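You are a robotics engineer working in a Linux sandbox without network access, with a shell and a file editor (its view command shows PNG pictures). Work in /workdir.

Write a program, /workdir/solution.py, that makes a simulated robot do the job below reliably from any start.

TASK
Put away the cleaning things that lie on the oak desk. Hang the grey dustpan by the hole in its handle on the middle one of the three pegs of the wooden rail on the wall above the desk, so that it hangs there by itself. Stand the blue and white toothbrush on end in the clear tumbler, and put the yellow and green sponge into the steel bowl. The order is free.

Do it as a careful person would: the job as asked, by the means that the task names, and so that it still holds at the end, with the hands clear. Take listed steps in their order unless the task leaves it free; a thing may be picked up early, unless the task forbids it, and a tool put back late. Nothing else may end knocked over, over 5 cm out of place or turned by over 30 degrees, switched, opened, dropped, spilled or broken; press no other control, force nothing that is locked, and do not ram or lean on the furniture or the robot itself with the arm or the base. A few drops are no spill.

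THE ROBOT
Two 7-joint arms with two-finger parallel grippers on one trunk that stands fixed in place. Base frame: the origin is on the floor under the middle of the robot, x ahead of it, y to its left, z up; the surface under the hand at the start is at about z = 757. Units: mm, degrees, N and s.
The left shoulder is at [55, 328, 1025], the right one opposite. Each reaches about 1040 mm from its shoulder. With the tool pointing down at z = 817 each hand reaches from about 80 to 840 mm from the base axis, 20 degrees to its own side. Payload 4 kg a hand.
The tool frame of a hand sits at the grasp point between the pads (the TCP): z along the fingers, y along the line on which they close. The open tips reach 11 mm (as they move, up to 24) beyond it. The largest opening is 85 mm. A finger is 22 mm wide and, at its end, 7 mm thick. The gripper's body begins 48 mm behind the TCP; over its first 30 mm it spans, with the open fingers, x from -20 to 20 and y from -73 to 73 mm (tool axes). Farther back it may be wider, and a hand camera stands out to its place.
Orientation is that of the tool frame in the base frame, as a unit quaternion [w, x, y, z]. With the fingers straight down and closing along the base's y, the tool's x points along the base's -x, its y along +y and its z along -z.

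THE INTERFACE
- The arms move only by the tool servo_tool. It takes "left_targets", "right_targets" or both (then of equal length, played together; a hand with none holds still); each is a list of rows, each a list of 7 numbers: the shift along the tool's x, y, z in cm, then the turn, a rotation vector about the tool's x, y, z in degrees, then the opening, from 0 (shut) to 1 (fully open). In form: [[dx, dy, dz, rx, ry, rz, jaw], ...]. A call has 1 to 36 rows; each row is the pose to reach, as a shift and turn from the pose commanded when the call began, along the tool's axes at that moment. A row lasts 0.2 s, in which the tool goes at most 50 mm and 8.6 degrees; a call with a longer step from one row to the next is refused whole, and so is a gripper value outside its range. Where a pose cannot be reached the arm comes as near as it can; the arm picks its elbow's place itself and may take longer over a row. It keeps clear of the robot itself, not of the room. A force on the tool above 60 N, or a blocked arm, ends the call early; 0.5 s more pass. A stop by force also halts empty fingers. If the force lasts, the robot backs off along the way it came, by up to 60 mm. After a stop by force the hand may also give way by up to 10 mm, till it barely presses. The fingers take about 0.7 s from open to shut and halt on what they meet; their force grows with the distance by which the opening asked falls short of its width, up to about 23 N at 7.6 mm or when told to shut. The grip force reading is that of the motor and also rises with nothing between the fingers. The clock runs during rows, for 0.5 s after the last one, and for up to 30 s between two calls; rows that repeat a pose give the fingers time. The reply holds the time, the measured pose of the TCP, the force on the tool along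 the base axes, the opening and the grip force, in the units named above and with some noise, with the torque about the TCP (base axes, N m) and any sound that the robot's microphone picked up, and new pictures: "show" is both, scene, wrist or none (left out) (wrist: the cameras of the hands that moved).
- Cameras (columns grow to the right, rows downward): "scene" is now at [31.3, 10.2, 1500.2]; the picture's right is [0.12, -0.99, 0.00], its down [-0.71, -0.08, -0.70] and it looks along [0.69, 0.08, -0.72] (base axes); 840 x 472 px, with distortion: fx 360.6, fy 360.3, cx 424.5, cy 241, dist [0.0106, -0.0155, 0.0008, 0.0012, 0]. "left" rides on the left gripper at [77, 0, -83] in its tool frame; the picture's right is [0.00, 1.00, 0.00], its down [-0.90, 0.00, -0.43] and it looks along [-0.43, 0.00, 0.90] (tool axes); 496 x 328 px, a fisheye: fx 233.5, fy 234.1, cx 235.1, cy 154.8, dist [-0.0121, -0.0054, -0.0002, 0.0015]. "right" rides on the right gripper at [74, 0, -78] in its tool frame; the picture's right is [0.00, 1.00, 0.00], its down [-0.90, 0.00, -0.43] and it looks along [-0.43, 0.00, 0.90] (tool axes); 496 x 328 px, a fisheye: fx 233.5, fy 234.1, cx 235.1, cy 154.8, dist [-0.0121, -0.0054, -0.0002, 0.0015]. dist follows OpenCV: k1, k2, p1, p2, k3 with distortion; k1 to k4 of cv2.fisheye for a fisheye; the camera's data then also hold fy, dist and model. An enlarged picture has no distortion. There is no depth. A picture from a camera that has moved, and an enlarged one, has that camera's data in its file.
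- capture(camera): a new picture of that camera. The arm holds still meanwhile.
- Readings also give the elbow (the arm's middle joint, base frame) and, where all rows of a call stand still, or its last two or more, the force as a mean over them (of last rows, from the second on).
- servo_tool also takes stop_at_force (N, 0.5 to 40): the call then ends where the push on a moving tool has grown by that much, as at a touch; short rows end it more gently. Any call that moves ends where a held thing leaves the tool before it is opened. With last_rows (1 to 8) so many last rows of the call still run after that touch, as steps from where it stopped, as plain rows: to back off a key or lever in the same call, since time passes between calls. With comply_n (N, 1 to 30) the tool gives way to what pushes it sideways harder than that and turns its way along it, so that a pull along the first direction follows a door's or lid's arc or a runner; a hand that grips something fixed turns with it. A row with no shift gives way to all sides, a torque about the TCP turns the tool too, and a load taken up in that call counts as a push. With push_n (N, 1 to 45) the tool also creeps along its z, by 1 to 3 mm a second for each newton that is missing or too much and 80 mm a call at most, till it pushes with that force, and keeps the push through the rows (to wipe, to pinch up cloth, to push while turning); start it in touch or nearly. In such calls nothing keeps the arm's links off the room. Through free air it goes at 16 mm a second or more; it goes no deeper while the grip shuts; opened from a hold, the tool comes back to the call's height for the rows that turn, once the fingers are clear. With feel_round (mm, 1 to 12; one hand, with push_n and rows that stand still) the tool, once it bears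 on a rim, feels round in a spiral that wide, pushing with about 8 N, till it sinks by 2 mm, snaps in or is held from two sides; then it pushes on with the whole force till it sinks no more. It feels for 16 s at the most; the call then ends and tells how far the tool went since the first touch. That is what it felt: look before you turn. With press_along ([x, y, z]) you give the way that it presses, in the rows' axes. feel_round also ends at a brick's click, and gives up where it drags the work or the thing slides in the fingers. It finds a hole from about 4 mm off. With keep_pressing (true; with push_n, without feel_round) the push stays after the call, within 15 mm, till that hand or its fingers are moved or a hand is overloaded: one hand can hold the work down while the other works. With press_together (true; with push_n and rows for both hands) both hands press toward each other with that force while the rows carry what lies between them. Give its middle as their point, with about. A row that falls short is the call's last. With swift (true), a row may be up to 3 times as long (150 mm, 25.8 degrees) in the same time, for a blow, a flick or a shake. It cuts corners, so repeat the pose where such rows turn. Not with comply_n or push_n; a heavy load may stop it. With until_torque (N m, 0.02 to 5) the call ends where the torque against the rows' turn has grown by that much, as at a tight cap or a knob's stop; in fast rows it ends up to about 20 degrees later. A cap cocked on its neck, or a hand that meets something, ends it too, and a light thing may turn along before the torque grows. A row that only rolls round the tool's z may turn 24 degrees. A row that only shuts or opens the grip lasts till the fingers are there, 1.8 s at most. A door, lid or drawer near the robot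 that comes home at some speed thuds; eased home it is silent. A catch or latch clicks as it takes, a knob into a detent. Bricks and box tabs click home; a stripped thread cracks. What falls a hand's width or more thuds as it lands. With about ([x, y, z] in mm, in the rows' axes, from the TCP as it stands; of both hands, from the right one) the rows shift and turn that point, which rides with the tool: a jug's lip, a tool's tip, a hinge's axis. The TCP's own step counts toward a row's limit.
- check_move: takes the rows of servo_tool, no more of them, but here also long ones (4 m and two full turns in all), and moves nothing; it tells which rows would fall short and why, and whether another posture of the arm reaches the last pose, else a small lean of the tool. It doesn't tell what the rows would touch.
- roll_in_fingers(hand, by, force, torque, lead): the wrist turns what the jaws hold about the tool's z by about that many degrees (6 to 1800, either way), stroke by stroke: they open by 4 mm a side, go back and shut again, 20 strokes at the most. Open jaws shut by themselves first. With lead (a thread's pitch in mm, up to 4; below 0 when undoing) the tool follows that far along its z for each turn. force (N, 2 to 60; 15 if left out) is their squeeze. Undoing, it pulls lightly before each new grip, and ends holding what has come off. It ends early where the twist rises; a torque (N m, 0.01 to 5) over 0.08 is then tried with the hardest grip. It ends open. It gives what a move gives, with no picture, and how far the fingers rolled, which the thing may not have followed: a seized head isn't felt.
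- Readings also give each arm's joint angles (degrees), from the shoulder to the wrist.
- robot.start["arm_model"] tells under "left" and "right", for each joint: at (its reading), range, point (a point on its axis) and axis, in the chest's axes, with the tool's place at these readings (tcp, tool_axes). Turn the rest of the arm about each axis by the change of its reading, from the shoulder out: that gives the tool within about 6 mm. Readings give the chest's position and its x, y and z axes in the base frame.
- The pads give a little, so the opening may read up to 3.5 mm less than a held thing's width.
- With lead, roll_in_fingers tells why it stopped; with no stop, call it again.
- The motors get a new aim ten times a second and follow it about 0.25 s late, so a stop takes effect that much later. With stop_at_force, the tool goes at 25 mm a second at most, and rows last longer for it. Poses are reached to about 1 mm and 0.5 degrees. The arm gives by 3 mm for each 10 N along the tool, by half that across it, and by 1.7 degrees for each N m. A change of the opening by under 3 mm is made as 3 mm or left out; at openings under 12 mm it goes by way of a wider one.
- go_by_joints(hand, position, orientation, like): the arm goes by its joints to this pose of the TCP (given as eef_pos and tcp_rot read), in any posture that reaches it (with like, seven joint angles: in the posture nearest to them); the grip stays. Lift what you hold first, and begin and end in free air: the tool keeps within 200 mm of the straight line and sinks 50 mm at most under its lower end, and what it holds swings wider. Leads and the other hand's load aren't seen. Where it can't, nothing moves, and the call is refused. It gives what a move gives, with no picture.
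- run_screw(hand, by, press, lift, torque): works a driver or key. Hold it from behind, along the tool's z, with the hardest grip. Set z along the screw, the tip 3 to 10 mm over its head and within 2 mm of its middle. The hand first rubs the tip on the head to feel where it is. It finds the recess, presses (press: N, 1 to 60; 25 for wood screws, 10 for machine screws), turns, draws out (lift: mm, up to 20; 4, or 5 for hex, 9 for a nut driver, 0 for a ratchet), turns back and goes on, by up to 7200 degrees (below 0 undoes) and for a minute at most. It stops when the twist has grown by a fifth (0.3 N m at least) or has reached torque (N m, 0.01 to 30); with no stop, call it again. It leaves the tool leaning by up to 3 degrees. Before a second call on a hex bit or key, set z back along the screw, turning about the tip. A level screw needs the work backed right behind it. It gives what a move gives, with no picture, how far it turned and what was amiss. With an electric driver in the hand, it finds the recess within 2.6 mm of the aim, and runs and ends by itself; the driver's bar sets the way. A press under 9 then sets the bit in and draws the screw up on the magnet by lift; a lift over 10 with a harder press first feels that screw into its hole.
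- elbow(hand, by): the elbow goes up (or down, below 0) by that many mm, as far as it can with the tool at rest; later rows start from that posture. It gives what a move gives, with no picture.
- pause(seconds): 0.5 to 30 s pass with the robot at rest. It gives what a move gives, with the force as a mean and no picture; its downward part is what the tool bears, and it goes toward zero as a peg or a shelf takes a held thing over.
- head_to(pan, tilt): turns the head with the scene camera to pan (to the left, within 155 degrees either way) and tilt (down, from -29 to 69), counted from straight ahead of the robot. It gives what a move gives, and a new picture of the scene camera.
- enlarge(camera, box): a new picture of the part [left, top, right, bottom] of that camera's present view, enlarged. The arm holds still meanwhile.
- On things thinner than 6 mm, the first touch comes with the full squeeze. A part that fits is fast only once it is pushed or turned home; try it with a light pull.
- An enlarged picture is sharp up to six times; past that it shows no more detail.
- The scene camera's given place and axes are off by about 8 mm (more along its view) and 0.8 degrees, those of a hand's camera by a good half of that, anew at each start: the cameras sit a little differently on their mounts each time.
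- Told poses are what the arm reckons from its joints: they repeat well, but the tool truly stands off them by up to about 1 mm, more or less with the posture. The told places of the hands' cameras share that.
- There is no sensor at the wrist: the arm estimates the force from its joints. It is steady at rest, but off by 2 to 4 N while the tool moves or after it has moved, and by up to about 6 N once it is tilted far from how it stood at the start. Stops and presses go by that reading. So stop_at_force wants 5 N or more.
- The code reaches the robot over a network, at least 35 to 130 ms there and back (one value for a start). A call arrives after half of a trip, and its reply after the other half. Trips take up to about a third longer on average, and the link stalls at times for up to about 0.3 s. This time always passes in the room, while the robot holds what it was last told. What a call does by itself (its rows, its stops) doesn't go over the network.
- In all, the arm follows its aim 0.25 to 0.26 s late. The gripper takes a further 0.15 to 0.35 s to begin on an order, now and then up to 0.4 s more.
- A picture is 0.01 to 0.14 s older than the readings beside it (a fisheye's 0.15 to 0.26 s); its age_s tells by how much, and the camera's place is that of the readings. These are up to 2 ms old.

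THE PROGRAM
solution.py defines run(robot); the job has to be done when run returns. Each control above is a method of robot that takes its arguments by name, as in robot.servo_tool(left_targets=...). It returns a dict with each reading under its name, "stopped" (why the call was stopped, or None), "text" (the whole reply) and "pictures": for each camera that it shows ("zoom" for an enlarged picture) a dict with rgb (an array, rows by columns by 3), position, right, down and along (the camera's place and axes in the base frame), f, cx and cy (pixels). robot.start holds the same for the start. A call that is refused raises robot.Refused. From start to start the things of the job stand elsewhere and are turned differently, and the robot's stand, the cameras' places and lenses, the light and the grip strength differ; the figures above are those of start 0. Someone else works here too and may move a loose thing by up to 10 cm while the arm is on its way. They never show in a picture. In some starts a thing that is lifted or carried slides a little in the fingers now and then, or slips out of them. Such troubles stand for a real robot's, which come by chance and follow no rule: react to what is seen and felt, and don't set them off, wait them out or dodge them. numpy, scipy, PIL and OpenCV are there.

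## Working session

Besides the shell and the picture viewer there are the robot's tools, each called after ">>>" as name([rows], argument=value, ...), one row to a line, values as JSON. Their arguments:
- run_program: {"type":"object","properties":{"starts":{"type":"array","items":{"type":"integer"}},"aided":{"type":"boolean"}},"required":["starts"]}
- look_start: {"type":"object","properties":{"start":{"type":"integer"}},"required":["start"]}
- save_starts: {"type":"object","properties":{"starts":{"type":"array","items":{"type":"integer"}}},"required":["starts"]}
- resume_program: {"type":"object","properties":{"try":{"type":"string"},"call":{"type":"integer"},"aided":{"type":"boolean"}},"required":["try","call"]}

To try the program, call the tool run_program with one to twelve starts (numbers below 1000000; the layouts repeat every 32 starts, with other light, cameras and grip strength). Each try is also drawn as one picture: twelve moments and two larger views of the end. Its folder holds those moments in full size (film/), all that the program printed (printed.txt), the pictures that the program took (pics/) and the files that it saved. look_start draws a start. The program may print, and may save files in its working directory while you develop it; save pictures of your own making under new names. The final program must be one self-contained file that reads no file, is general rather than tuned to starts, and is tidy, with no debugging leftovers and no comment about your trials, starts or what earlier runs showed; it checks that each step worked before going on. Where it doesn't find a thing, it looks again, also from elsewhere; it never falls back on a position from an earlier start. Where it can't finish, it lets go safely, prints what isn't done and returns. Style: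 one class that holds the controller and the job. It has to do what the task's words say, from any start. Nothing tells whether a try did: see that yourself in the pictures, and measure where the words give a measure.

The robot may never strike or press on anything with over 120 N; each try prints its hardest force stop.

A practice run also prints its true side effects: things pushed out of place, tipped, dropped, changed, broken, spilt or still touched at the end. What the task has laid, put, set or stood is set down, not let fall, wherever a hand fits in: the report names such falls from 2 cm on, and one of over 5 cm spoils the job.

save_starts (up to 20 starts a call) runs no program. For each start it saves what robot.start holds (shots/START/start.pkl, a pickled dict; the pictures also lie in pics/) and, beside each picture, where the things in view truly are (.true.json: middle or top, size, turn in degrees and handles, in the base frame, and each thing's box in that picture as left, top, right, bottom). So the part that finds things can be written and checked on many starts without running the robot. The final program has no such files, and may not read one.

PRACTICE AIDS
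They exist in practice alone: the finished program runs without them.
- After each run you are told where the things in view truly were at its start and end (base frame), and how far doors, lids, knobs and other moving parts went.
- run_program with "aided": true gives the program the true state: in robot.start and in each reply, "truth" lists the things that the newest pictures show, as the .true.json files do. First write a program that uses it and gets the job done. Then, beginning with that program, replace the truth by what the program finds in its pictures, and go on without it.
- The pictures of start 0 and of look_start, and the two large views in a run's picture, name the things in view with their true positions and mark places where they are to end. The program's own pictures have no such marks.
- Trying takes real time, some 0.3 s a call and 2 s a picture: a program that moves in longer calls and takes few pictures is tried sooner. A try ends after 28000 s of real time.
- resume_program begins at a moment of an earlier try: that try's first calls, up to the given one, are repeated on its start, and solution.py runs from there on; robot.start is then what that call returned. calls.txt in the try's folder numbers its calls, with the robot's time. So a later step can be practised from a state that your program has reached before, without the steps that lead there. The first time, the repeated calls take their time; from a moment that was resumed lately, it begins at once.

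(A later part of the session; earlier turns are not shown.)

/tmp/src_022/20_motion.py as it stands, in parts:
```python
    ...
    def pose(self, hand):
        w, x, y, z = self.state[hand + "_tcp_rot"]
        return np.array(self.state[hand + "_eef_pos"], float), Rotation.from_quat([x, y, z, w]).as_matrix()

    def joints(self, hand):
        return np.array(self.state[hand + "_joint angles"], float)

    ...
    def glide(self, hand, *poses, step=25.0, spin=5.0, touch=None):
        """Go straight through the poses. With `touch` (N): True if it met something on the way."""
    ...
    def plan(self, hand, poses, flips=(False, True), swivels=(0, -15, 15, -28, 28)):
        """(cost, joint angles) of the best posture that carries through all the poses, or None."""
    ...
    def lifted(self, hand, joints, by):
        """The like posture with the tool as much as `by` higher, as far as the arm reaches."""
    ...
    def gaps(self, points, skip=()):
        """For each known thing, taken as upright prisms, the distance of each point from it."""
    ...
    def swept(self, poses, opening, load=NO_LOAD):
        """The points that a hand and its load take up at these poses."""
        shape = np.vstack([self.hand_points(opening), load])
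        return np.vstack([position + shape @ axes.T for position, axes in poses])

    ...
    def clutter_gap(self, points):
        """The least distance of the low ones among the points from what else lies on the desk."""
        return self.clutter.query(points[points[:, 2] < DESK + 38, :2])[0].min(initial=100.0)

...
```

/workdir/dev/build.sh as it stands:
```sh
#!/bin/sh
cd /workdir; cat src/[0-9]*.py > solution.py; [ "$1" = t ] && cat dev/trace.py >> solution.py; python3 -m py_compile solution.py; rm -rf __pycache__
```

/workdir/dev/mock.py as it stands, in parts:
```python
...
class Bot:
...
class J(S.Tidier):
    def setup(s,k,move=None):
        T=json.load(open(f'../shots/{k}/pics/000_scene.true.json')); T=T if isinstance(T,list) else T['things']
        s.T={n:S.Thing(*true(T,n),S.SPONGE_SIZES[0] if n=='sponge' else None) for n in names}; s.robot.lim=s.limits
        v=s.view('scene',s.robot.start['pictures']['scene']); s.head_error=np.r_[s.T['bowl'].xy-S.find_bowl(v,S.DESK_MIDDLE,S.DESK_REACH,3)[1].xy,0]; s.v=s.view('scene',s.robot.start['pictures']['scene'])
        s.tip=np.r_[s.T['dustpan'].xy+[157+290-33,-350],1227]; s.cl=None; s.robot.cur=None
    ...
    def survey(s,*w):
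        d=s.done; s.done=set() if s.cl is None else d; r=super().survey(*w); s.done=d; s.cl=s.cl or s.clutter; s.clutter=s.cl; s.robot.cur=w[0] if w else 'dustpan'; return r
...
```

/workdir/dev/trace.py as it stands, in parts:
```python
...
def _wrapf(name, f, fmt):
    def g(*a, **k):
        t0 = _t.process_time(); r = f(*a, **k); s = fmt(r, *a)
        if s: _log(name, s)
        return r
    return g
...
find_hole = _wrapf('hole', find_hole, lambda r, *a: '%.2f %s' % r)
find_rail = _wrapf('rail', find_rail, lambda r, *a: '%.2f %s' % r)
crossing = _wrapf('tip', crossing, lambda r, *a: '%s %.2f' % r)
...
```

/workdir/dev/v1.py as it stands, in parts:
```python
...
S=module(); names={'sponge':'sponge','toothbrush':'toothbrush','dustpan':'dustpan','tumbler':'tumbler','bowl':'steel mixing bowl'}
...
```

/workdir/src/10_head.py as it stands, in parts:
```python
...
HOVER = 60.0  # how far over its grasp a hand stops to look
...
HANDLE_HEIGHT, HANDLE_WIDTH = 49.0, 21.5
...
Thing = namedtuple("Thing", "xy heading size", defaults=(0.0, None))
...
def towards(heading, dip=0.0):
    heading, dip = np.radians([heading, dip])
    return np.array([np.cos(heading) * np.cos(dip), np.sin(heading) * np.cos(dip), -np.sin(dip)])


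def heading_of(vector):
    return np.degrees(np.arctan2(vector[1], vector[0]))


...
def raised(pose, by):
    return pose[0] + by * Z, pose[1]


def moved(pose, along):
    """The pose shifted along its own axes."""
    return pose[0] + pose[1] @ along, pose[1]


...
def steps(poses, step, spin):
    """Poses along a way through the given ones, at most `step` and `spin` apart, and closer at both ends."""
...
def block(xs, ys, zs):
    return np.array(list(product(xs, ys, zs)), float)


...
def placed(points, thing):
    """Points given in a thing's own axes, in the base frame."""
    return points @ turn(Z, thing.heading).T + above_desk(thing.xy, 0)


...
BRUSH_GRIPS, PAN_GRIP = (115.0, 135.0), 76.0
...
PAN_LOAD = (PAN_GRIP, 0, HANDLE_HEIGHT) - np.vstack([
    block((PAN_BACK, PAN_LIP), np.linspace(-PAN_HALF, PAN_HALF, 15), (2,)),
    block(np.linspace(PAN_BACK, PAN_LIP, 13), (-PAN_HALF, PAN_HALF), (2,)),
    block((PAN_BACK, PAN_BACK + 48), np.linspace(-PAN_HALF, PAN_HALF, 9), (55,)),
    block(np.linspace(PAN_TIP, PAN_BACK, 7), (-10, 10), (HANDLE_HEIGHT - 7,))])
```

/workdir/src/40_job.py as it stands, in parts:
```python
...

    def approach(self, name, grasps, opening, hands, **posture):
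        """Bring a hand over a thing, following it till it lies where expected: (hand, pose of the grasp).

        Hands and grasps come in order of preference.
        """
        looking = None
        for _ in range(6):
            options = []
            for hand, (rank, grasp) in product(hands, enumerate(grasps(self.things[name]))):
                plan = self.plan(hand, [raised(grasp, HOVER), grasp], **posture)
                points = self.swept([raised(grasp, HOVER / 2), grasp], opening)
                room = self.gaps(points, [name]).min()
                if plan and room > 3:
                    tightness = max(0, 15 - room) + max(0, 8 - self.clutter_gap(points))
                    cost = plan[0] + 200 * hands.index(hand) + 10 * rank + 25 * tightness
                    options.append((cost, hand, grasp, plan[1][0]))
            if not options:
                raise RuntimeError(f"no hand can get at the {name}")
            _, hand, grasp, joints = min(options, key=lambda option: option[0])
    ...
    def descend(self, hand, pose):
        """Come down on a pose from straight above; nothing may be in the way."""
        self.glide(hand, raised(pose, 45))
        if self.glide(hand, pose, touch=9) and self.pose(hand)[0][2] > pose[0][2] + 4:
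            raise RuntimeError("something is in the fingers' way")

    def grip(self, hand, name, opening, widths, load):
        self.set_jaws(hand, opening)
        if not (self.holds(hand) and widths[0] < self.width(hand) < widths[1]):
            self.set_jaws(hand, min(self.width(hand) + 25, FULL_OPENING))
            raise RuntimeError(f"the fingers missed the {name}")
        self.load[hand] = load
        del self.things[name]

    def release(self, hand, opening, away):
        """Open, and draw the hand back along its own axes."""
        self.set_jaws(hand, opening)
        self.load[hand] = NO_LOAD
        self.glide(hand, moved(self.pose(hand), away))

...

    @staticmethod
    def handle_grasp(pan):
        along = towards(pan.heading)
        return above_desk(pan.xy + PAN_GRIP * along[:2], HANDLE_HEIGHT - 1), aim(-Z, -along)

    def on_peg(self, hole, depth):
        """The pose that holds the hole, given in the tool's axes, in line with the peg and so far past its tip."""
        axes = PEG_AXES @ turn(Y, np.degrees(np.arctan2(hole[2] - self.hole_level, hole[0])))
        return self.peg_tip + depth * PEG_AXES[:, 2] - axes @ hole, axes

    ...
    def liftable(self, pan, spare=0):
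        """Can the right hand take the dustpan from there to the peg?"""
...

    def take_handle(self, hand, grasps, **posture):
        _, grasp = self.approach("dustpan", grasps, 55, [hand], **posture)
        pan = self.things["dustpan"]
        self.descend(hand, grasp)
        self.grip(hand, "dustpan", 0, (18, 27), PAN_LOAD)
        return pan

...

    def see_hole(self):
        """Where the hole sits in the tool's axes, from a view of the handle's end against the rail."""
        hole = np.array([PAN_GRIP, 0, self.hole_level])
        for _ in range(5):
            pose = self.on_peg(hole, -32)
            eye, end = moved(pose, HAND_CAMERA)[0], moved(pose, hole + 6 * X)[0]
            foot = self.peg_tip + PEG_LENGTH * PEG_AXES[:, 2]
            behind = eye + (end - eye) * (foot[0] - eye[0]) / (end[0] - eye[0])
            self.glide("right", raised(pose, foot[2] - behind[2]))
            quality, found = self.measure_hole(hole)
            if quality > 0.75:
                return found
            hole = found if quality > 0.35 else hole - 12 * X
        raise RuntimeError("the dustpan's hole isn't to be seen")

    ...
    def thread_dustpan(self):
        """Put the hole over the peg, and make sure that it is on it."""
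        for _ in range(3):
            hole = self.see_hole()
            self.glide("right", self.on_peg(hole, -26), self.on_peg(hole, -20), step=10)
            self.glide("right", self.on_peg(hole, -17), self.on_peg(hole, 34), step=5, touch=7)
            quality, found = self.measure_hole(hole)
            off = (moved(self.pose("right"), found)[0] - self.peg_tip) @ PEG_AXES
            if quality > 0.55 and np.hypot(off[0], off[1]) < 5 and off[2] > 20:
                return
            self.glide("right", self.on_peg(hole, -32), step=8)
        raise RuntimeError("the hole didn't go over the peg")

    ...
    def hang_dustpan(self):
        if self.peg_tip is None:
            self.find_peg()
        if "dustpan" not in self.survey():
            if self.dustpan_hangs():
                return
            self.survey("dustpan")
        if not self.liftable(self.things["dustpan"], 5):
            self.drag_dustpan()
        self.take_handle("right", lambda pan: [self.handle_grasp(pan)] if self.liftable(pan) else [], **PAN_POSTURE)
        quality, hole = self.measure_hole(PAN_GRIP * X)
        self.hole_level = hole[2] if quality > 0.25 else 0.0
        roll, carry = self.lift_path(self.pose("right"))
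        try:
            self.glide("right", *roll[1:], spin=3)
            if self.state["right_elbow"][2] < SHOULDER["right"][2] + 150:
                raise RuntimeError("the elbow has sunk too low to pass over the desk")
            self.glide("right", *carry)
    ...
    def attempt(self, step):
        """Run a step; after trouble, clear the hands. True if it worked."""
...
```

```bash
cd /workdir/dev && cat > mock2.py <<'E'
from mock import *
import io,contextlib
rng=np.random.default_rng(int(sys.argv[1])); ok=0;n=0
for k in rng.permutation(32)[:24]:
    b=Bot(k); j=J(b); j.setup(k); j.survey('bowl'); j.done={'sponge'}; del j.things['sponge']; j.wall=j.tip[0]+68; j.peg_tip=j.tip
    p0=j.T['dustpan'].xy
    for _ in range(50):
        hd=rng.uniform(-150,40); mid=np.array([j.tip[0]-900+660,0])+(rng.uniform(-70,50),rng.uniform(100,290))
        pan=S.Thing(mid-157*S.towards(hd)[:2],hd)
        pts=S.placed(np.vstack([S.PAN_BODY,S.PAN_HANDLE,S.block(np.linspace(112,328,9),np.linspace(-122,122,9),(1,))]),pan)
        if j.gaps(pts,['dustpan']).min()>5: break
    j.T['dustpan']=pan; o=io.StringIO()
    with contextlib.redirect_stdout(o): r=j.attempt(j.hang_dustpan)
    n+=1; ok+=r
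    print(k,mid.round(),round(hd),'clut%.0f'%j.clutter_gap(pts),r,o.getvalue().strip(),*b.log,flush=True)
print(ok,n)
E
(python3 mock2.py 1 > /tmp/m0.txt 2>&1 & python3 mock2.py 2 > /tmp/m1.txt 2>&1; wait); cat /tmp/m0.txt /tmp/m1.txt | cut -c1-170
```

```text
26 [697. 286.] -97 clut100 False hang_dustpan: there is no free place to draw the dustpan to dl
28 [676. 203.] 33 clut62 True  dl drag [-31. -32.] h10 0.2s dr
7 [608. 284.] -97 clut43 True  dl !l j7 m2 jump5 at [619. 365. 805.] !l j7 m2 jump0 at [479. 205. 806.] !l j7 m-2 jump2 at [479. 205. 806.] drag [-226. -235.] h0 0.8s dr
1 [653. 218.] -52 clut100 True  dl !l j7 m-9 jump4 at [603. 282. 805.] !l j7 m-9 jump0 at [483. 202. 806.] !l j7 m-11 jump2 at [483. 202. 806.] drag [-149. -140.] h0 0.6s
3 [713. 274.] -2 clut81 True  dl drag [-140.  -83.] h0 0.5s dr
29 [652. 187.] -142 clut53 False hang_dustpan: there is no free place to draw the dustpan to dl
11 [716. 262.] -138 clut100 False hang_dustpan: no hand can get at the dustpan
17 [670. 260.] -37 clut94 True  dl !l j7 m-13 jump5 at [606. 309. 805.] !l j7 m-13 jump0 at [506. 189. 806.] !l j7 m-15 jump2 at [506. 189. 806.] drag [-116. -166.] h0 0.
23 [650. 243.] -53 clut100 True  dl !l j7 m-8 jump5 at [602. 308. 805.] !l j7 m-8 jump0 at [482. 208. 806.] !l j7 m-10 jump2 at [482. 208. 806.] drag [-150. -161.] h0 0.6
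21 [687. 230.] -122 clut40 False hang_dustpan: there is no free place to draw the dustpan to dl
16 [612. 252.] 0 clut91 True  dl drag [-60. -41.] h0 0.2s dr
30 [599. 262.] -114 clut100 True  dl !l j7 m-1 jump3 at [411. 257. 806.] drag [-325. -163.] h10 2.3s dr
20 [694. 190.] 14 clut100 True  dl drag [-81. -15.] h10 0.3s dr
24 [640. 223.] -98 clut100 True  dl !l j7 m-1 jump4 at [651. 303. 805.] !l j7 m-1 jump0 at [511. 183. 806.] !l j7 m-4 jump2 at [511. 183. 806.] drag [-226. -195.] h0 0.8s
15 [739. 154.] -13 clut46 True  dl !l j7 m-4 jump3 at [660. 172. 805.] !l j7 m-4 jump0 at [580. 112. 806.] !l j7 m-6 jump2 at [580. 112. 806.] drag [-82. -77.] h0 0.3s dr
2 [666. 253.] -109 clut100 True  dl !l j7 m-1 jump5 at [692. 329. 805.] !l j7 m-1 jump0 at [512. 169. 806.] !l j7 m-4 jump2 at [512. 169. 806.] drag [-281. -232.] h0 1.2s
25 [607. 192.] 33 clut87 True  dl drag [9. 8.] h10 0.2s dr
12 [690. 212.] 20 clut100 True  dl drag [-163.   53.] h10 0.8s dr
10 [720. 275.] -145 clut66 False hang_dustpan: no hand can get at the dustpan
4 [695. 225.] 7 clut100 True  dl drag [-61. -71.] h0 0.3s dr
5 [681. 140.] -103 clut56 True  dl !l j5 m1 jump5 at [700. 219. 805.] !l j5 m1 jump0 at [560. 139. 806.] !l j5 m0 jump2 at [560. 139. 806.] drag [-234. -154.] h0 0.9s dr
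8 [597. 257.] 8 clut74 True  dl drag [-40. -43.] h10 0.1s dr
0 [610. 175.] -19 clut70 True  dl !l j7 m1 jump3 at [534. 201. 805.] !l j7 m1 jump0 at [494. 201. 806.] !l j7 m-2 jump2 at [494. 201. 806.] drag [-44. -24.] h0 0.1s dr
9 [717. 182.] -12 clut82 True  dl drag [-162.  -16.] h0 0.5s dr
19 24
16 [682. 160.] 19 clut76 True  dl drag [-43.  12.] h10 0.2s dr
28 [646. 232.] 26 clut46 True  dl drag [-26. -40.] h10 0.2s dr
7 [602. 138.] -130 clut94 True  dl !l j5 m-4 jump5 at [653. 201. 805.] !l j5 m-4 jump0 at [593. 101. 806.] !l j5 m-4 jump2 at [593. 101. 806.] drag [-184. -159.] h0 0.7s 
26 [721. 261.] 18 clut0 True  dl drag [-103.  -70.] h10 0.4s dr
10 [688. 198.] -28 clut100 True  dl !l j7 m-17 jump4 at [616. 236. 805.] !l j7 m-17 jump0 at [516. 176. 806.] !l j7 m-18 jump2 at [516. 176. 806.] drag [-109.  -95.] h0 0
20 [692. 183.] -37 clut41 True  dl !l j7 m-14 jump4 at [628. 232. 805.] !l j7 m-14 jump0 at [488. 192. 806.] !l j7 m-15 jump2 at [488. 192. 806.] drag [-156.  -86.] h0 0.
23 [663. 258.] 20 clut50 True  dl drag [-63. -48.] h10 0.2s dr
15 [722. 164.] -55 clut25 True  dl drag [-173. -143.] h0 0.7s dr
14 [615. 119.] -51 clut9 True  dl drag [-128.  -19.] h0 0.5s dr
27 [723. 187.] -143 clut100 False hang_dustpan: no hand can get at the dustpan
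24 [739. 173.] 21 clut73 True  dl drag [-64. -46.] h10 0.3s dr
12 [710. 246.] 35 clut86 True  dl drag [-193.   50.] h10 0.8s dr
30 [648. 218.] -64 clut98 True  dl !l j7 m-7 jump5 at [613. 291. 805.] !l j7 m-7 jump0 at [493. 191. 806.] !l j7 m-10 jump2 at [493. 191. 806.] drag [-163. -169.] h0 0.7s
22 [751. 243.] -54 clut70 True  dl !l j7 m-12 jump5 at [704. 308. 805.] !l j7 m-12 jump0 at [524. 168. 806.] !l j7 m-14 jump2 at [524. 168. 806.] drag [-212. -202.] h0 0.
25 [663. 196.] -41 clut52 True  dl !l j7 m-13 jump4 at [602. 249. 805.] !l j7 m-13 jump0 at [502. 189. 806.] !l j7 m-14 jump2 at [502. 189. 806.] drag [-119. -110.] h0 0.
6 [666. 231.] 33 clut61 True  dl drag [-51. -31.] h10 0.2s dr
31 [644. 156.] -45 clut82 True  dl !l j7 m-14 jump4 at [586. 213. 805.] !l j7 m-14 jump0 at [526. 173. 806.] !l j7 m-15 jump2 at [526. 173. 806.] drag [-82. -93.] h0 0.4s
2 [683. 102.] 26 clut34 True  dl drag [-7. 20.] h10 0.1s dr
18 [590. 257.] -94 clut100 True  dl !l j7 m1 jump5 at [595. 338. 805.] !l j7 m1 jump0 at [495. 198. 806.] !l j7 m-3 jump2 at [495. 198. 806.] drag [-181. -216.] h0 0.8s d
11 [646. 287.] -129 clut83 True  dl !l j7 m2 jump5 at [697. 349. 805.] !l j7 m2 jump0 at [517. 169. 806.] !l j7 m-1 jump2 at [517. 169. 806.] drag [-304. -239.] h0 1.1s d
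13 [627. 109.] -65 clut15 True  dl drag [-184.  -29.] h0 0.9s dr
0 [633. 199.] -76 clut100 True  dl !l j7 m-6 jump4 at [613. 278. 805.] !l j7 m-6 jump0 at [513. 178. 806.] !l j7 m-9 jump2 at [513. 178. 806.] drag [-158. -174.] h0 0.6s 
29 [625. 217.] -66 clut68 True  dl !l j7 m-4 jump4 at [593. 291. 805.] !l j7 m-4 jump0 at [473. 211. 806.] !l j7 m-7 jump2 at [473. 211. 806.] drag [-165. -150.] h0 0.6s 
17 [748. 283.] -96 clut100 True  dl !l j7 m-3 jump6 at [756. 363. 805.] !l j7 m-3 jump0 at [496. 183. 806.] !l j7 m-6 jump2 at [496. 183. 806.] drag [-344. -256.] h0 1.2s
23 24
```

```bash
cd /workdir && python3 - <<'E'
def sub(f,a,b):
    s=open(f).read(); assert s.count(a)==1,(f,a,s.count(a))
    open(f,'w').write(s.replace(a,b))
J='src/40_job.py'
sub(J,'''    def approach(self, name, grasps, opening, hands, **posture):
        """Bring a hand over a thing, following it till it lies where expected: (hand, pose of the grasp).

        Hands and grasps come in order of preference.
        """''','''    def approach(self, name, grasps, opening, hands, onward=lambda grasp: [], **posture):
        """Bring a hand over a thing, following it till it lies where expected: (hand, pose of the grasp).

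        Hands and grasps come in order of preference. The posture also has to suit the poses that follow `onward`.
        """''')
sub(J,'[raised(grasp, HOVER), grasp], **posture)\n                points','[raised(grasp, HOVER), grasp, *onward(grasp)], **posture)\n                points')
s=open(J).read()
a=s.index('    def take_handle'); b=s.index('    def see_hole')
s=s[:a]+'''    def take_handle(self, hand, grasps, **wishes):
        _, grasp = self.approach("dustpan", grasps, 55, [hand], **wishes)
        self.descend(hand, grasp)
        self.grip(hand, "dustpan", 0, (18, 27), PAN_LOAD)

    def drag_way(self, grasp, **posture):
        """The left hand's way over bare desk to the nearest place where the dustpan can be lifted.

        One that lies far askew is only turned half way at first.
        """
        def room(poses):
            points = self.swept(poses, HANDLE_WIDTH, PAN_LOAD)
            return np.r_[self.gaps(points, ["dustpan"]).min(axis=1), self.clutter_gap(points)]

        pan = self.pan_at(grasp)
        askew = abs(pan.heading) > 100
        needed = room([grasp]).clip(max=17) - 3
        places = [Thing(grasp[0][:2] + shift - PAN_GRIP * towards(heading)[:2], heading)
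                  for shift in block(range(-260, 161, 20), range(-360, 121, 20), [0])[:, :2]
                  for heading in ([pan.heading / 2] if askew else [0, 10])]
        places.sort(key=lambda place: np.linalg.norm(place.xy - pan.xy) + 2 * abs(place.heading - pan.heading))
        for place in places:
            goal = raised(self.handle_grasp(place), 1)
            if (room([goal]) >= needed).all() and (askew or self.liftable(place, 15)):
                for corners in ([grasp, goal], [grasp, (goal[0], grasp[1]), goal]):
                    way = steps(corners, 20, 5)
                    if (room(way) >= needed).all() and self.plan("left", way, **posture):
                        return way
        raise RuntimeError("there is no free place to draw the dustpan to")

    def drag_dustpan(self):
        self.take_handle("left", lambda pan: [self.handle_grasp(pan)], onward=self.drag_way)
        try:
            if self.glide("left", *self.drag_way(self.pose("left"), flips=[self.joints("left")[5] < 0]), touch=12):
                raise RuntimeError("the dustpan caught on something")
        finally:
            self.things["dustpan"] = self.pan_at(self.pose("left"))
            self.release("left", 55, (0, 0, -HOVER))

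'''+s[b:]
open(J,'w').write(s)
sub(J,'''    def on_peg(self''','''    @staticmethod
    def pan_at(grasp):
        return Thing(moved(grasp, PAN_GRIP * X)[0][:2], heading_of(-grasp[1][:, 0]))

    def on_peg(self''')
sub(J,'''        if not self.liftable(self.things["dustpan"], 5):
            self.drag_dustpan()
''','''        for _ in range(3):
            if not self.liftable(self.things["dustpan"], 5):
                self.drag_dustpan()
''')
E
dev/build.sh; cd dev; (python3 mock2.py 1 > /tmp/m0.txt 2>&1 & python3 mock2.py 2 > /tmp/m1.txt 2>&1; wait); cat /tmp/m0.txt /tmp/m1.txt | cut -c1-200
```

```text
26 [697. 286.] -97 clut100 True  dl !l j5 m-13 jump5 at [707. 367. 805.] !l j5 m-13 jump0 at [547. 147. 806.] !l j5 m-13 jump2 at [547. 147. 806.] drag [-245. -295.] h0 3.1s dr
28 [676. 203.] 33 clut62 True  dl drag [-31. -32.] h9 0.3s dr
7 [608. 284.] -97 clut43 True  dl drag [-226. -235.] h0 2.3s dr
1 [653. 218.] -52 clut100 True  dl drag [-149. -140.] h0 1.6s dr
3 [713. 274.] -2 clut81 True  dl drag [-140.  -83.] h0 1.4s dr
29 [652. 187.] -142 clut53 False hang_dustpan: there is no free place to draw the dustpan to dl drag [-65.  86.] h-71 0.6s
11 [716. 262.] -138 clut100 False hang_dustpan: no hand can get at the dustpan
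17 [670. 260.] -37 clut94 True  dl drag [-116. -166.] h0 1.8s dr
23 [650. 243.] -53 clut100 True  dl drag [-150. -161.] h0 1.6s dr
21 [687. 230.] -122 clut40 True  dl drag [-97.   2.] h-60 0.4s dl drag [-259. -166.] h0 2.5s dr
16 [612. 252.] 0 clut91 True  dl drag [-60. -41.] h0 0.4s dr
30 [599. 262.] -114 clut100 True  dl drag [ 8. -6.] h-56 0.2s dl drag [-234. -224.] h0 2.7s dr
20 [694. 190.] 14 clut100 True  dl drag [-81. -15.] h9 0.5s dr
24 [640. 223.] -98 clut100 True  dl !l j5 m-13 jump5 at [651. 303. 805.] !l j5 m-13 jump0 at [531. 163. 806.] !l j5 m-12 jump2 at [531. 163. 806.] drag [-206. -215.] h0 2.2s dr
15 [739. 154.] -13 clut46 True  dl drag [-82. -77.] h0 0.8s dr
2 [666. 253.] -109 clut100 True  dl drag [-69. -10.] h-54 0.3s dl drag [-212. -222.] h0 2.4s dr
25 [607. 192.] 33 clut87 True  dl drag [9. 8.] h9 0.2s dr
12 [690. 212.] 20 clut100 True  dl drag [-163.   53.] h10 1.7s dr
10 [720. 275.] -145 clut66 False hang_dustpan: no hand can get at the dustpan
4 [695. 225.] 7 clut100 True  dl drag [-61. -71.] h0 0.8s dr
5 [681. 140.] -103 clut56 True  dl drag [-65.   6.] h-51 0.3s dl drag [-169. -160.] h0 2.0s dr
8 [597. 257.] 8 clut74 True  dl drag [-40. -43.] h10 0.3s dr
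0 [610. 175.] -19 clut70 True  dl drag [-44. -24.] h0 0.2s dr
9 [717. 182.] -12 clut82 True  dl drag [-162.  -16.] h0 1.2s dr
21 24
16 [682. 160.] 19 clut76 True  dl drag [-43.  12.] h9 0.4s dr
28 [646. 232.] 26 clut46 True  dl drag [-26. -40.] h10 0.3s dr
7 [602. 138.] -130 clut94 True  dl drag [ -1. -10.] h-64 0.2s dl drag [-204. -129.] h0 2.0s dr
26 [721. 261.] 18 clut0 True  dl drag [-103.  -70.] h10 1.1s dr
10 [688. 198.] -28 clut100 True  dl drag [-109.  -95.] h0 1.2s dr
20 [692. 183.] -37 clut41 True  dl drag [ -96. -126.] h0 1.2s dr
23 [663. 258.] 20 clut50 True  dl drag [-63. -48.] h10 0.5s dr
15 [722. 164.] -55 clut25 True  dl drag [-173. -143.] h0 1.7s dr
14 [615. 119.] -51 clut9 True  dl drag [-88. -59.] h0 0.7s dr
27 [723. 187.] -143 clut100 False hang_dustpan: no hand can get at the dustpan
24 [739. 173.] 21 clut73 True  dl drag [-64. -46.] h9 0.5s dr
12 [710. 246.] 35 clut86 True  dl drag [-193.   50.] h9 2.1s dr
30 [648. 218.] -64 clut98 True  dl drag [-163. -169.] h0 1.8s dr
22 [751. 243.] -54 clut70 True  dl drag [-212. -202.] h0 2.6s dr
25 [663. 196.] -41 clut52 True  dl drag [-119. -110.] h0 1.2s dr
6 [666. 231.] 33 clut61 True  dl drag [-51. -31.] h10 0.3s dr
31 [644. 156.] -45 clut82 True  dl drag [-82. -93.] h0 1.2s dr
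2 [683. 102.] 26 clut34 True  dl drag [-7. 20.] h10 0.2s dr
18 [590. 257.] -94 clut100 True  dl drag [-181. -216.] h0 2.0s dr
11 [646. 287.] -129 clut83 False hang_dustpan: no hand can get at the dustpan dl drag [-1. 10.] h-64 0.2s
13 [627. 109.] -65 clut15 True  dl drag [-124.  -69.] h0 1.1s dr
0 [633. 199.] -76 clut100 True  dl drag [-158. -174.] h0 1.5s dr
29 [625. 217.] -66 clut68 True  dl drag [-165. -150.] h0 1.6s dr
17 [748. 283.] -96 clut100 True  dl drag [-344. -256.] h0 3.6s dr
22 24
```

```bash
cd /workdir && python3 - <<'E'
def sub(f,a,b):
    s=open(f).read(); assert s.count(a)==1,(f,a,s.count(a))
    open(f,'w').write(s.replace(a,b))
J='src/40_job.py'
sub(J,'abs(pan.heading) > 100','abs(pan.heading) > 80')
sub(J,'''                    if (room(way) >= needed).all() and self.plan("left", way, **posture):
''','''                    whole = [raised(grasp, HOVER), *way, raised(goal, HOVER)]
                    if (room(way) >= needed).all() and self.plan("left", whole, **posture):
''')
E
dev/build.sh; cd dev; (python3 mock2.py 1 > /tmp/m0.txt 2>&1 & python3 mock2.py 2 > /tmp/m1.txt 2>&1; wait); cat /tmp/m0.txt /tmp/m1.txt | grep -E 'False|!|^[0-9]+ 24' | cut -c1-200; (python3 mock.py $(seq 0 15) > /tmp/m0.txt 2>&1 & python3 mock.py $(seq 16 31) > /tmp/m1.txt 2>&1; wait);  cat /tmp/m0.txt /tmp/m1.txt | grep -c "All three"; cat /tmp/m0.txt /tmp/m1.txt | grep -E '!|:'
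```

```text
26 [697. 286.] -97 clut100 True  dl drag [-39. -39.] h-48 0.3s dl !l j5 m-1 jump6 at [727. 347. 805.] !l j5 m-1 jump0 at [547. 147. 806.] !l j5 m-2 jump2 at [547. 147. 806.] drag [-206. -257.] h0 3.0s
29 [652. 187.] -142 clut53 False hang_dustpan: there is no free place to draw the dustpan to dl drag [-65.  86.] h-71 0.8s
11 [716. 262.] -138 clut100 False hang_dustpan: there is no free place to draw the dustpan to
24 [640. 223.] -98 clut100 True  dl drag [-0.  2.] h-48 0.2s dl !l j5 m-1 jump6 at [711. 323. 805.] !l j5 m-1 jump0 at [531. 163. 806.] !l j5 m-2 jump2 at [531. 163. 806.] drag [-206. -217.] h0 2.8s d
10 [720. 275.] -145 clut66 False hang_dustpan: there is no free place to draw the dustpan to
21 24
27 [723. 187.] -143 clut100 False hang_dustpan: there is no free place to draw the dustpan to
23 24
32
```

```bash
cd /workdir && python3 - <<'E'
s=open('dev/trace.py').read()
s=s.replace("find_rail = _wrapf","find_held_toothbrush = _wrapf('held', find_held_toothbrush, lambda r, *a: '%.2f %s' % (r[0], np.array(r[1])))\nfind_rail = _wrapf")
open('dev/trace.py','w').write(s)
E
dev/build.sh t
```

```text
(no output)
```

>>> run_program(starts=[69,71,39,35])

```text
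start 69: the program ran to its end; ended at 243 s after 119 calls; force stops 0; side effects: none; picture: runs/023_start69/film.png
truly, at the start (base frame, mm): dustpan middle [642.0, 150.0, 789.0], turned 0.0 degrees; middle peg top [932.0, -200.0, 1226.0], turned -90.0 degrees; toothbrush middle [332.0, 407.0, 765.0], turned -89.0 degrees; tumbler middle [395.0, -88.0, 803.0], turned 4.0 degrees; sponge middle [401.0, 66.0, 773.0]; steel mixing bowl middle [350.0, -280.0, 807.0], turned -90.0 degrees; surface spray bottle trigger middle [437.0, -451.0, 982.0], turned to -0.0 degrees (shut 0.0, open 20.0); soap dispenser pump middle [299.0, -475.0, 915.0], slid to -0.0 (shut 0.0, open 13.0); surface spray bottle middle [450.0, -485.0, 892.0], turned -70.0 degrees; soap dispenser middle [290.0, -480.0, 825.0], turned -150.0 degrees; tail comb middle [295.0, 380.0, 759.0], turned -82.0 degrees; comb middle [280.0, 130.0, 759.0], turned -96.0 degrees; nail brush middle [290.0, -70.0, 774.0], turned -78.0 degrees
truly, at the end (base frame, mm): dustpan middle [921.0, -200.0, 1064.0], turned -179.0 degrees; middle peg top [932.0, -200.0, 1226.0], turned -90.0 degrees; toothbrush middle [379.0, -108.0, 847.0], turned -120.0 degrees; tumbler middle [395.0, -88.0, 803.0], turned 4.0 degrees; sponge middle [350.0, -283.0, 778.0]; steel mixing bowl middle [350.0, -280.0, 807.0], turned -90.0 degrees; surface spray bottle trigger middle [437.0, -451.0, 982.0], turned to -0.0 degrees (shut 0.0, open 20.0); soap dispenser pump middle [299.0, -475.0, 915.0], slid to -0.0 (shut 0.0, open 13.0); surface spray bottle middle [450.0, -485.0, 892.0], turned -70.0 degrees; soap dispenser middle [290.0, -480.0, 825.0], turned -150.0 degrees; tail comb middle [295.0, 380.0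, 759.0], turned -82.0 degrees; nail brush middle [290.0, -70.0, 774.0], turned -78.0 degrees
truly, parts that move: surface spray bottle trigger turns from 0 (shut) to 20 (open) degrees: -0 at the start, -0 to -0 on the way, -0 at the end; soap dispenser pump slides from 0 (shut) to 13 (open) mm: -0 at the start, -0 to -0 on the way, -0 at the end; hair dryer switch slides from 0 (shut) to 20 (open) mm: -0 at the start, -0 to -0 on the way, -0 at the end
stand_toothbrush: stopped in row 7 (left hand): the held thing left the tool; the commanded pose is now the measured one
  at 190.4
All three things are put away.

start 71: the program ran to its end; ended at 288 s after 135 calls; force stops 0; side effects: none; picture: runs/023_start71/film.png
truly, at the start (base frame, mm): dustpan middle [642.0, 100.0, 789.0], turned 0.0 degrees; middle peg top [932.0, -250.0, 1226.0], turned -90.0 degrees; toothbrush middle [428.0, 340.0, 765.0], turned 59.0 degrees; tumbler middle [455.0, -151.0, 803.0], turned 171.0 degrees; sponge middle [372.0, 70.0, 773.0]; steel mixing bowl middle [350.0, -330.0, 807.0], turned -90.0 degrees; surface spray bottle trigger middle [437.0, -501.0, 982.0], turned to -0.0 degrees (shut 0.0, open 20.0); soap dispenser pump middle [299.0, -525.0, 915.0], slid to -0.0 (shut 0.0, open 13.0); surface spray bottle middle [450.0, -535.0, 892.0], turned -70.0 degrees; tail comb middle [295.0, 330.0, 759.0], turned -82.0 degrees; soap dispenser middle [290.0, -530.0, 825.0], turned -150.0 degrees; nail brush middle [290.0, -120.0, 774.0], turned -78.0 degrees
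truly, at the end (base frame, mm): dustpan middle [920.0, -250.0, 1064.0], turned 179.0 degrees; middle peg top [932.0, -250.0, 1226.0], turned -90.0 degrees; toothbrush middle [444.0, -173.0, 847.0], turned -118.0 degrees; tumbler middle [455.0, -151.0, 803.0], turned 171.0 degrees; sponge middle [352.0, -325.0, 779.0]; steel mixing bowl middle [350.0, -330.0, 807.0], turned -90.0 degrees; surface spray bottle trigger middle [437.0, -501.0, 982.0], turned to -0.0 degrees (shut 0.0, open 20.0); soap dispenser pump middle [299.0, -525.0, 915.0], slid to -0.0 (shut 0.0, open 13.0); surface spray bottle middle [450.0, -535.0, 892.0], turned -70.0 degrees; soap dispenser middle [290.0, -530.0, 825.0], turned -150.0 degrees; nail brush middle [290.0, -120.0, 774.0], turned -78.0 degrees; tail comb middle [295.0, 330.0, 759.0], turned -82.0 degrees; hair dryer switch middle [699.0, -285.0, 801.0], slid to -0.0 (shut 0.0, open 20.0)
truly, parts that move: surface spray bottle trigger turns from 0 (shut) to 20 (open) degrees: -0 at the start, -0 to -0 on the way, -0 at the end; soap dispenser pump slides from 0 (shut) to 13 (open) mm: -0 at the start, -0 to -0 on the way, -0 at the end; hair dryer switch slides from 0 (shut) to 20 (open) mm: -0 at the start, -0 to -0 on the way, -0 at the end
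stand_toothbrush: stopped in row 7 (left hand): the held thing left the tool; the commanded pose is now the measured one
  at 167.6
stand_toothbrush: stopped in row 7 (left hand): the held thing left the tool; the commanded pose is now the measured one
  at 193.9
stand_toothbrush: stopped (left hand): the held thing left the tool; the commanded pose is now the measured one
  at 231.6
All three things are put away.

start 39: the program ran to its end; ended at 455 s after 191 calls; force stops 0; side effects: none; picture: runs/023_start39/film.png
truly, at the start (base frame, mm): dustpan middle [642.0, 100.0, 789.0], turned 0.0 degrees; middle peg top [932.0, -250.0, 1226.0], turned -90.0 degrees; toothbrush middle [428.0, 340.0, 765.0], turned 59.0 degrees; tumbler middle [455.0, -151.0, 803.0], turned 171.0 degrees; sponge middle [372.0, 70.0, 773.0]; steel mixing bowl middle [350.0, -330.0, 807.0], turned -90.0 degrees; surface spray bottle trigger middle [437.0, -501.0, 982.0], turned to -0.0 degrees (shut 0.0, open 20.0); soap dispenser pump middle [299.0, -525.0, 915.0], slid to -0.0 (shut 0.0, open 13.0); surface spray bottle middle [450.0, -535.0, 892.0], turned -70.0 degrees; tail comb middle [295.0, 330.0, 759.0], turned -82.0 degrees; soap dispenser middle [290.0, -530.0, 825.0], turned -150.0 degrees; nail brush middle [290.0, -120.0, 774.0], turned -78.0 degrees
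truly, at the end (base frame, mm): dustpan middle [922.0, -250.0, 1064.0], turned 180.0 degrees; middle peg top [932.0, -250.0, 1226.0], turned -90.0 degrees; toothbrush middle [891.0, 195.0, 765.0], turned -18.0 degrees; tumbler middle [455.0, -151.0, 803.0], turned 171.0 degrees; sponge middle [351.0, -325.0, 779.0]; steel mixing bowl middle [350.0, -330.0, 807.0], turned -90.0 degrees; surface spray bottle trigger middle [437.0, -501.0, 982.0], turned to -0.0 degrees (shut 0.0, open 20.0); soap dispenser pump middle [299.0, -525.0, 915.0], slid to -0.0 (shut 0.0, open 13.0); surface spray bottle middle [450.0, -535.0, 892.0], turned -70.0 degrees; soap dispenser middle [290.0, -530.0, 825.0], turned -150.0 degrees; nail brush middle [290.0, -120.0, 774.0], turned -78.0 degrees; tail comb middle [295.0, 330.0, 759.0], turned -82.0 degrees; hair dryer switch middle [699.0, -285.0, 801.0], slid to -0.0 (shut 0.0, open 20.0)
truly, parts that move: surface spray bottle trigger turns from 0 (shut) to 20 (open) degrees: -0 at the start, -0 to -0 on the way, -0 at the end; soap dispenser pump slides from 0 (shut) to 13 (open) mm: -0 at the start, -0 to -0 on the way, -0 at the end; hair dryer switch slides from 0 (shut) to 20 (open) mm: -0 at the start, -0 to -0 on the way, -0 at the end
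hang_dustpan: stopped in row 5 (right hand): the held thing left the tool; the commanded pose is now the measured one
  at 124.7
stand_toothbrush: stopped (left hand): the held thing left the tool; the commanded pose is now the measured one
  at 169.4
hang_dustpan: stopped in row 30 (right hand): the held thing left the tool; the commanded pose is now the measured one
  at 238.3
stand_toothbrush: no hand can get at the toothbrush
  at 244.1
stand_toothbrush: no hand can get at the toothbrush
  at 376.2
stand_toothbrush: no hand can get at the toothbrush
  at 381.0
stand_toothbrush: no hand can get at the toothbrush
  at 387.3
stand_toothbrush: no hand can get at the toothbrush
  at 393.4
stand_toothbrush: no hand can get at the toothbrush
  at 399.6
stand_toothbrush: no hand can get at the toothbrush
  at 405.7
stand_toothbrush: no hand can get at the toothbrush
  at 411.9
stand_toothbrush: no hand can get at the toothbrush
  at 418.1
stand_toothbrush: no hand can get at the toothbrush
  at 424.3
stand_toothbrush: no hand can get at the toothbrush
  at 430.5
stand_toothbrush: no hand can get at the toothbrush
  at 436.7
stand_toothbrush: no hand can get at the toothbrush
  at 443.0
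stand_toothbrush: no hand can get at the toothbrush
  at 449.2
stand_toothbrush: no hand can get at the toothbrush
  at 455.3
Not put away: toothbrush.

start 35: the program ran to its end; ended at 215 s after 99 calls; force stops 0; side effects: none; picture: runs/023_start35/film.png
truly, at the start (base frame, mm): dustpan middle [692.0, 200.0, 789.0], turned 0.0 degrees; middle peg top [982.0, -150.0, 1226.0], turned -90.0 degrees; toothbrush middle [354.0, 310.0, 765.0], turned -1.0 degrees; tumbler middle [566.0, 7.0, 803.0], turned -126.0 degrees; sponge middle [417.0, 114.0, 773.0]; steel mixing bowl middle [450.0, -220.0, 807.0], turned -91.0 degrees; surface spray bottle trigger middle [487.0, -401.0, 982.0], turned to -0.0 degrees (shut 0.0, open 20.0); soap dispenser pump middle [349.0, -425.0, 915.0], slid to -0.0 (shut 0.0, open 13.0); surface spray bottle middle [500.0, -435.0, 892.0], turned -70.0 degrees; soap dispenser middle [340.0, -430.0, 825.0], turned -150.0 degrees; tail comb middle [345.0, 430.0, 759.0], turned -82.0 degrees; comb middle [330.0, 180.0, 759.0], turned -96.0 degrees; hair dryer plug middle [800.0, -538.0, 897.0], turned -180.0 degrees
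truly, at the end (base frame, mm): dustpan middle [973.0, -150.0, 1064.0], turned -179.0 degrees; middle peg top [982.0, -150.0, 1226.0], turned -90.0 degrees; toothbrush middle [567.0, -17.0, 848.0], turned -89.0 degrees; tumbler middle [566.0, 7.0, 803.0], turned -126.0 degrees; sponge middle [448.0, -221.0, 778.0]; steel mixing bowl middle [450.0, -220.0, 807.0], turned -91.0 degrees; surface spray bottle trigger middle [487.0, -401.0, 982.0], turned to -0.0 degrees (shut 0.0, open 20.0); soap dispenser pump middle [349.0, -425.0, 915.0], slid to -0.0 (shut 0.0, open 13.0); surface spray bottle middle [500.0, -435.0, 892.0], turned -70.0 degrees; soap dispenser middle [340.0, -430.0, 825.0], turned -150.0 degrees; tail comb middle [345.0, 430.0, 759.0], turned -82.0 degrees
truly, parts that move: surface spray bottle trigger turns from 0 (shut) to 20 (open) degrees: -0 at the start, -0 to -0 on the way, -0 at the end; soap dispenser pump slides from 0 (shut) to 13 (open) mm: -0 at the start, -0 to -0 on the way, -0 at the end; hair dryer switch slides from 0 (shut) to 20 (open) mm: -0 at the start, -0 to -0 on the way, -0 at the end
All three things are put away.
```

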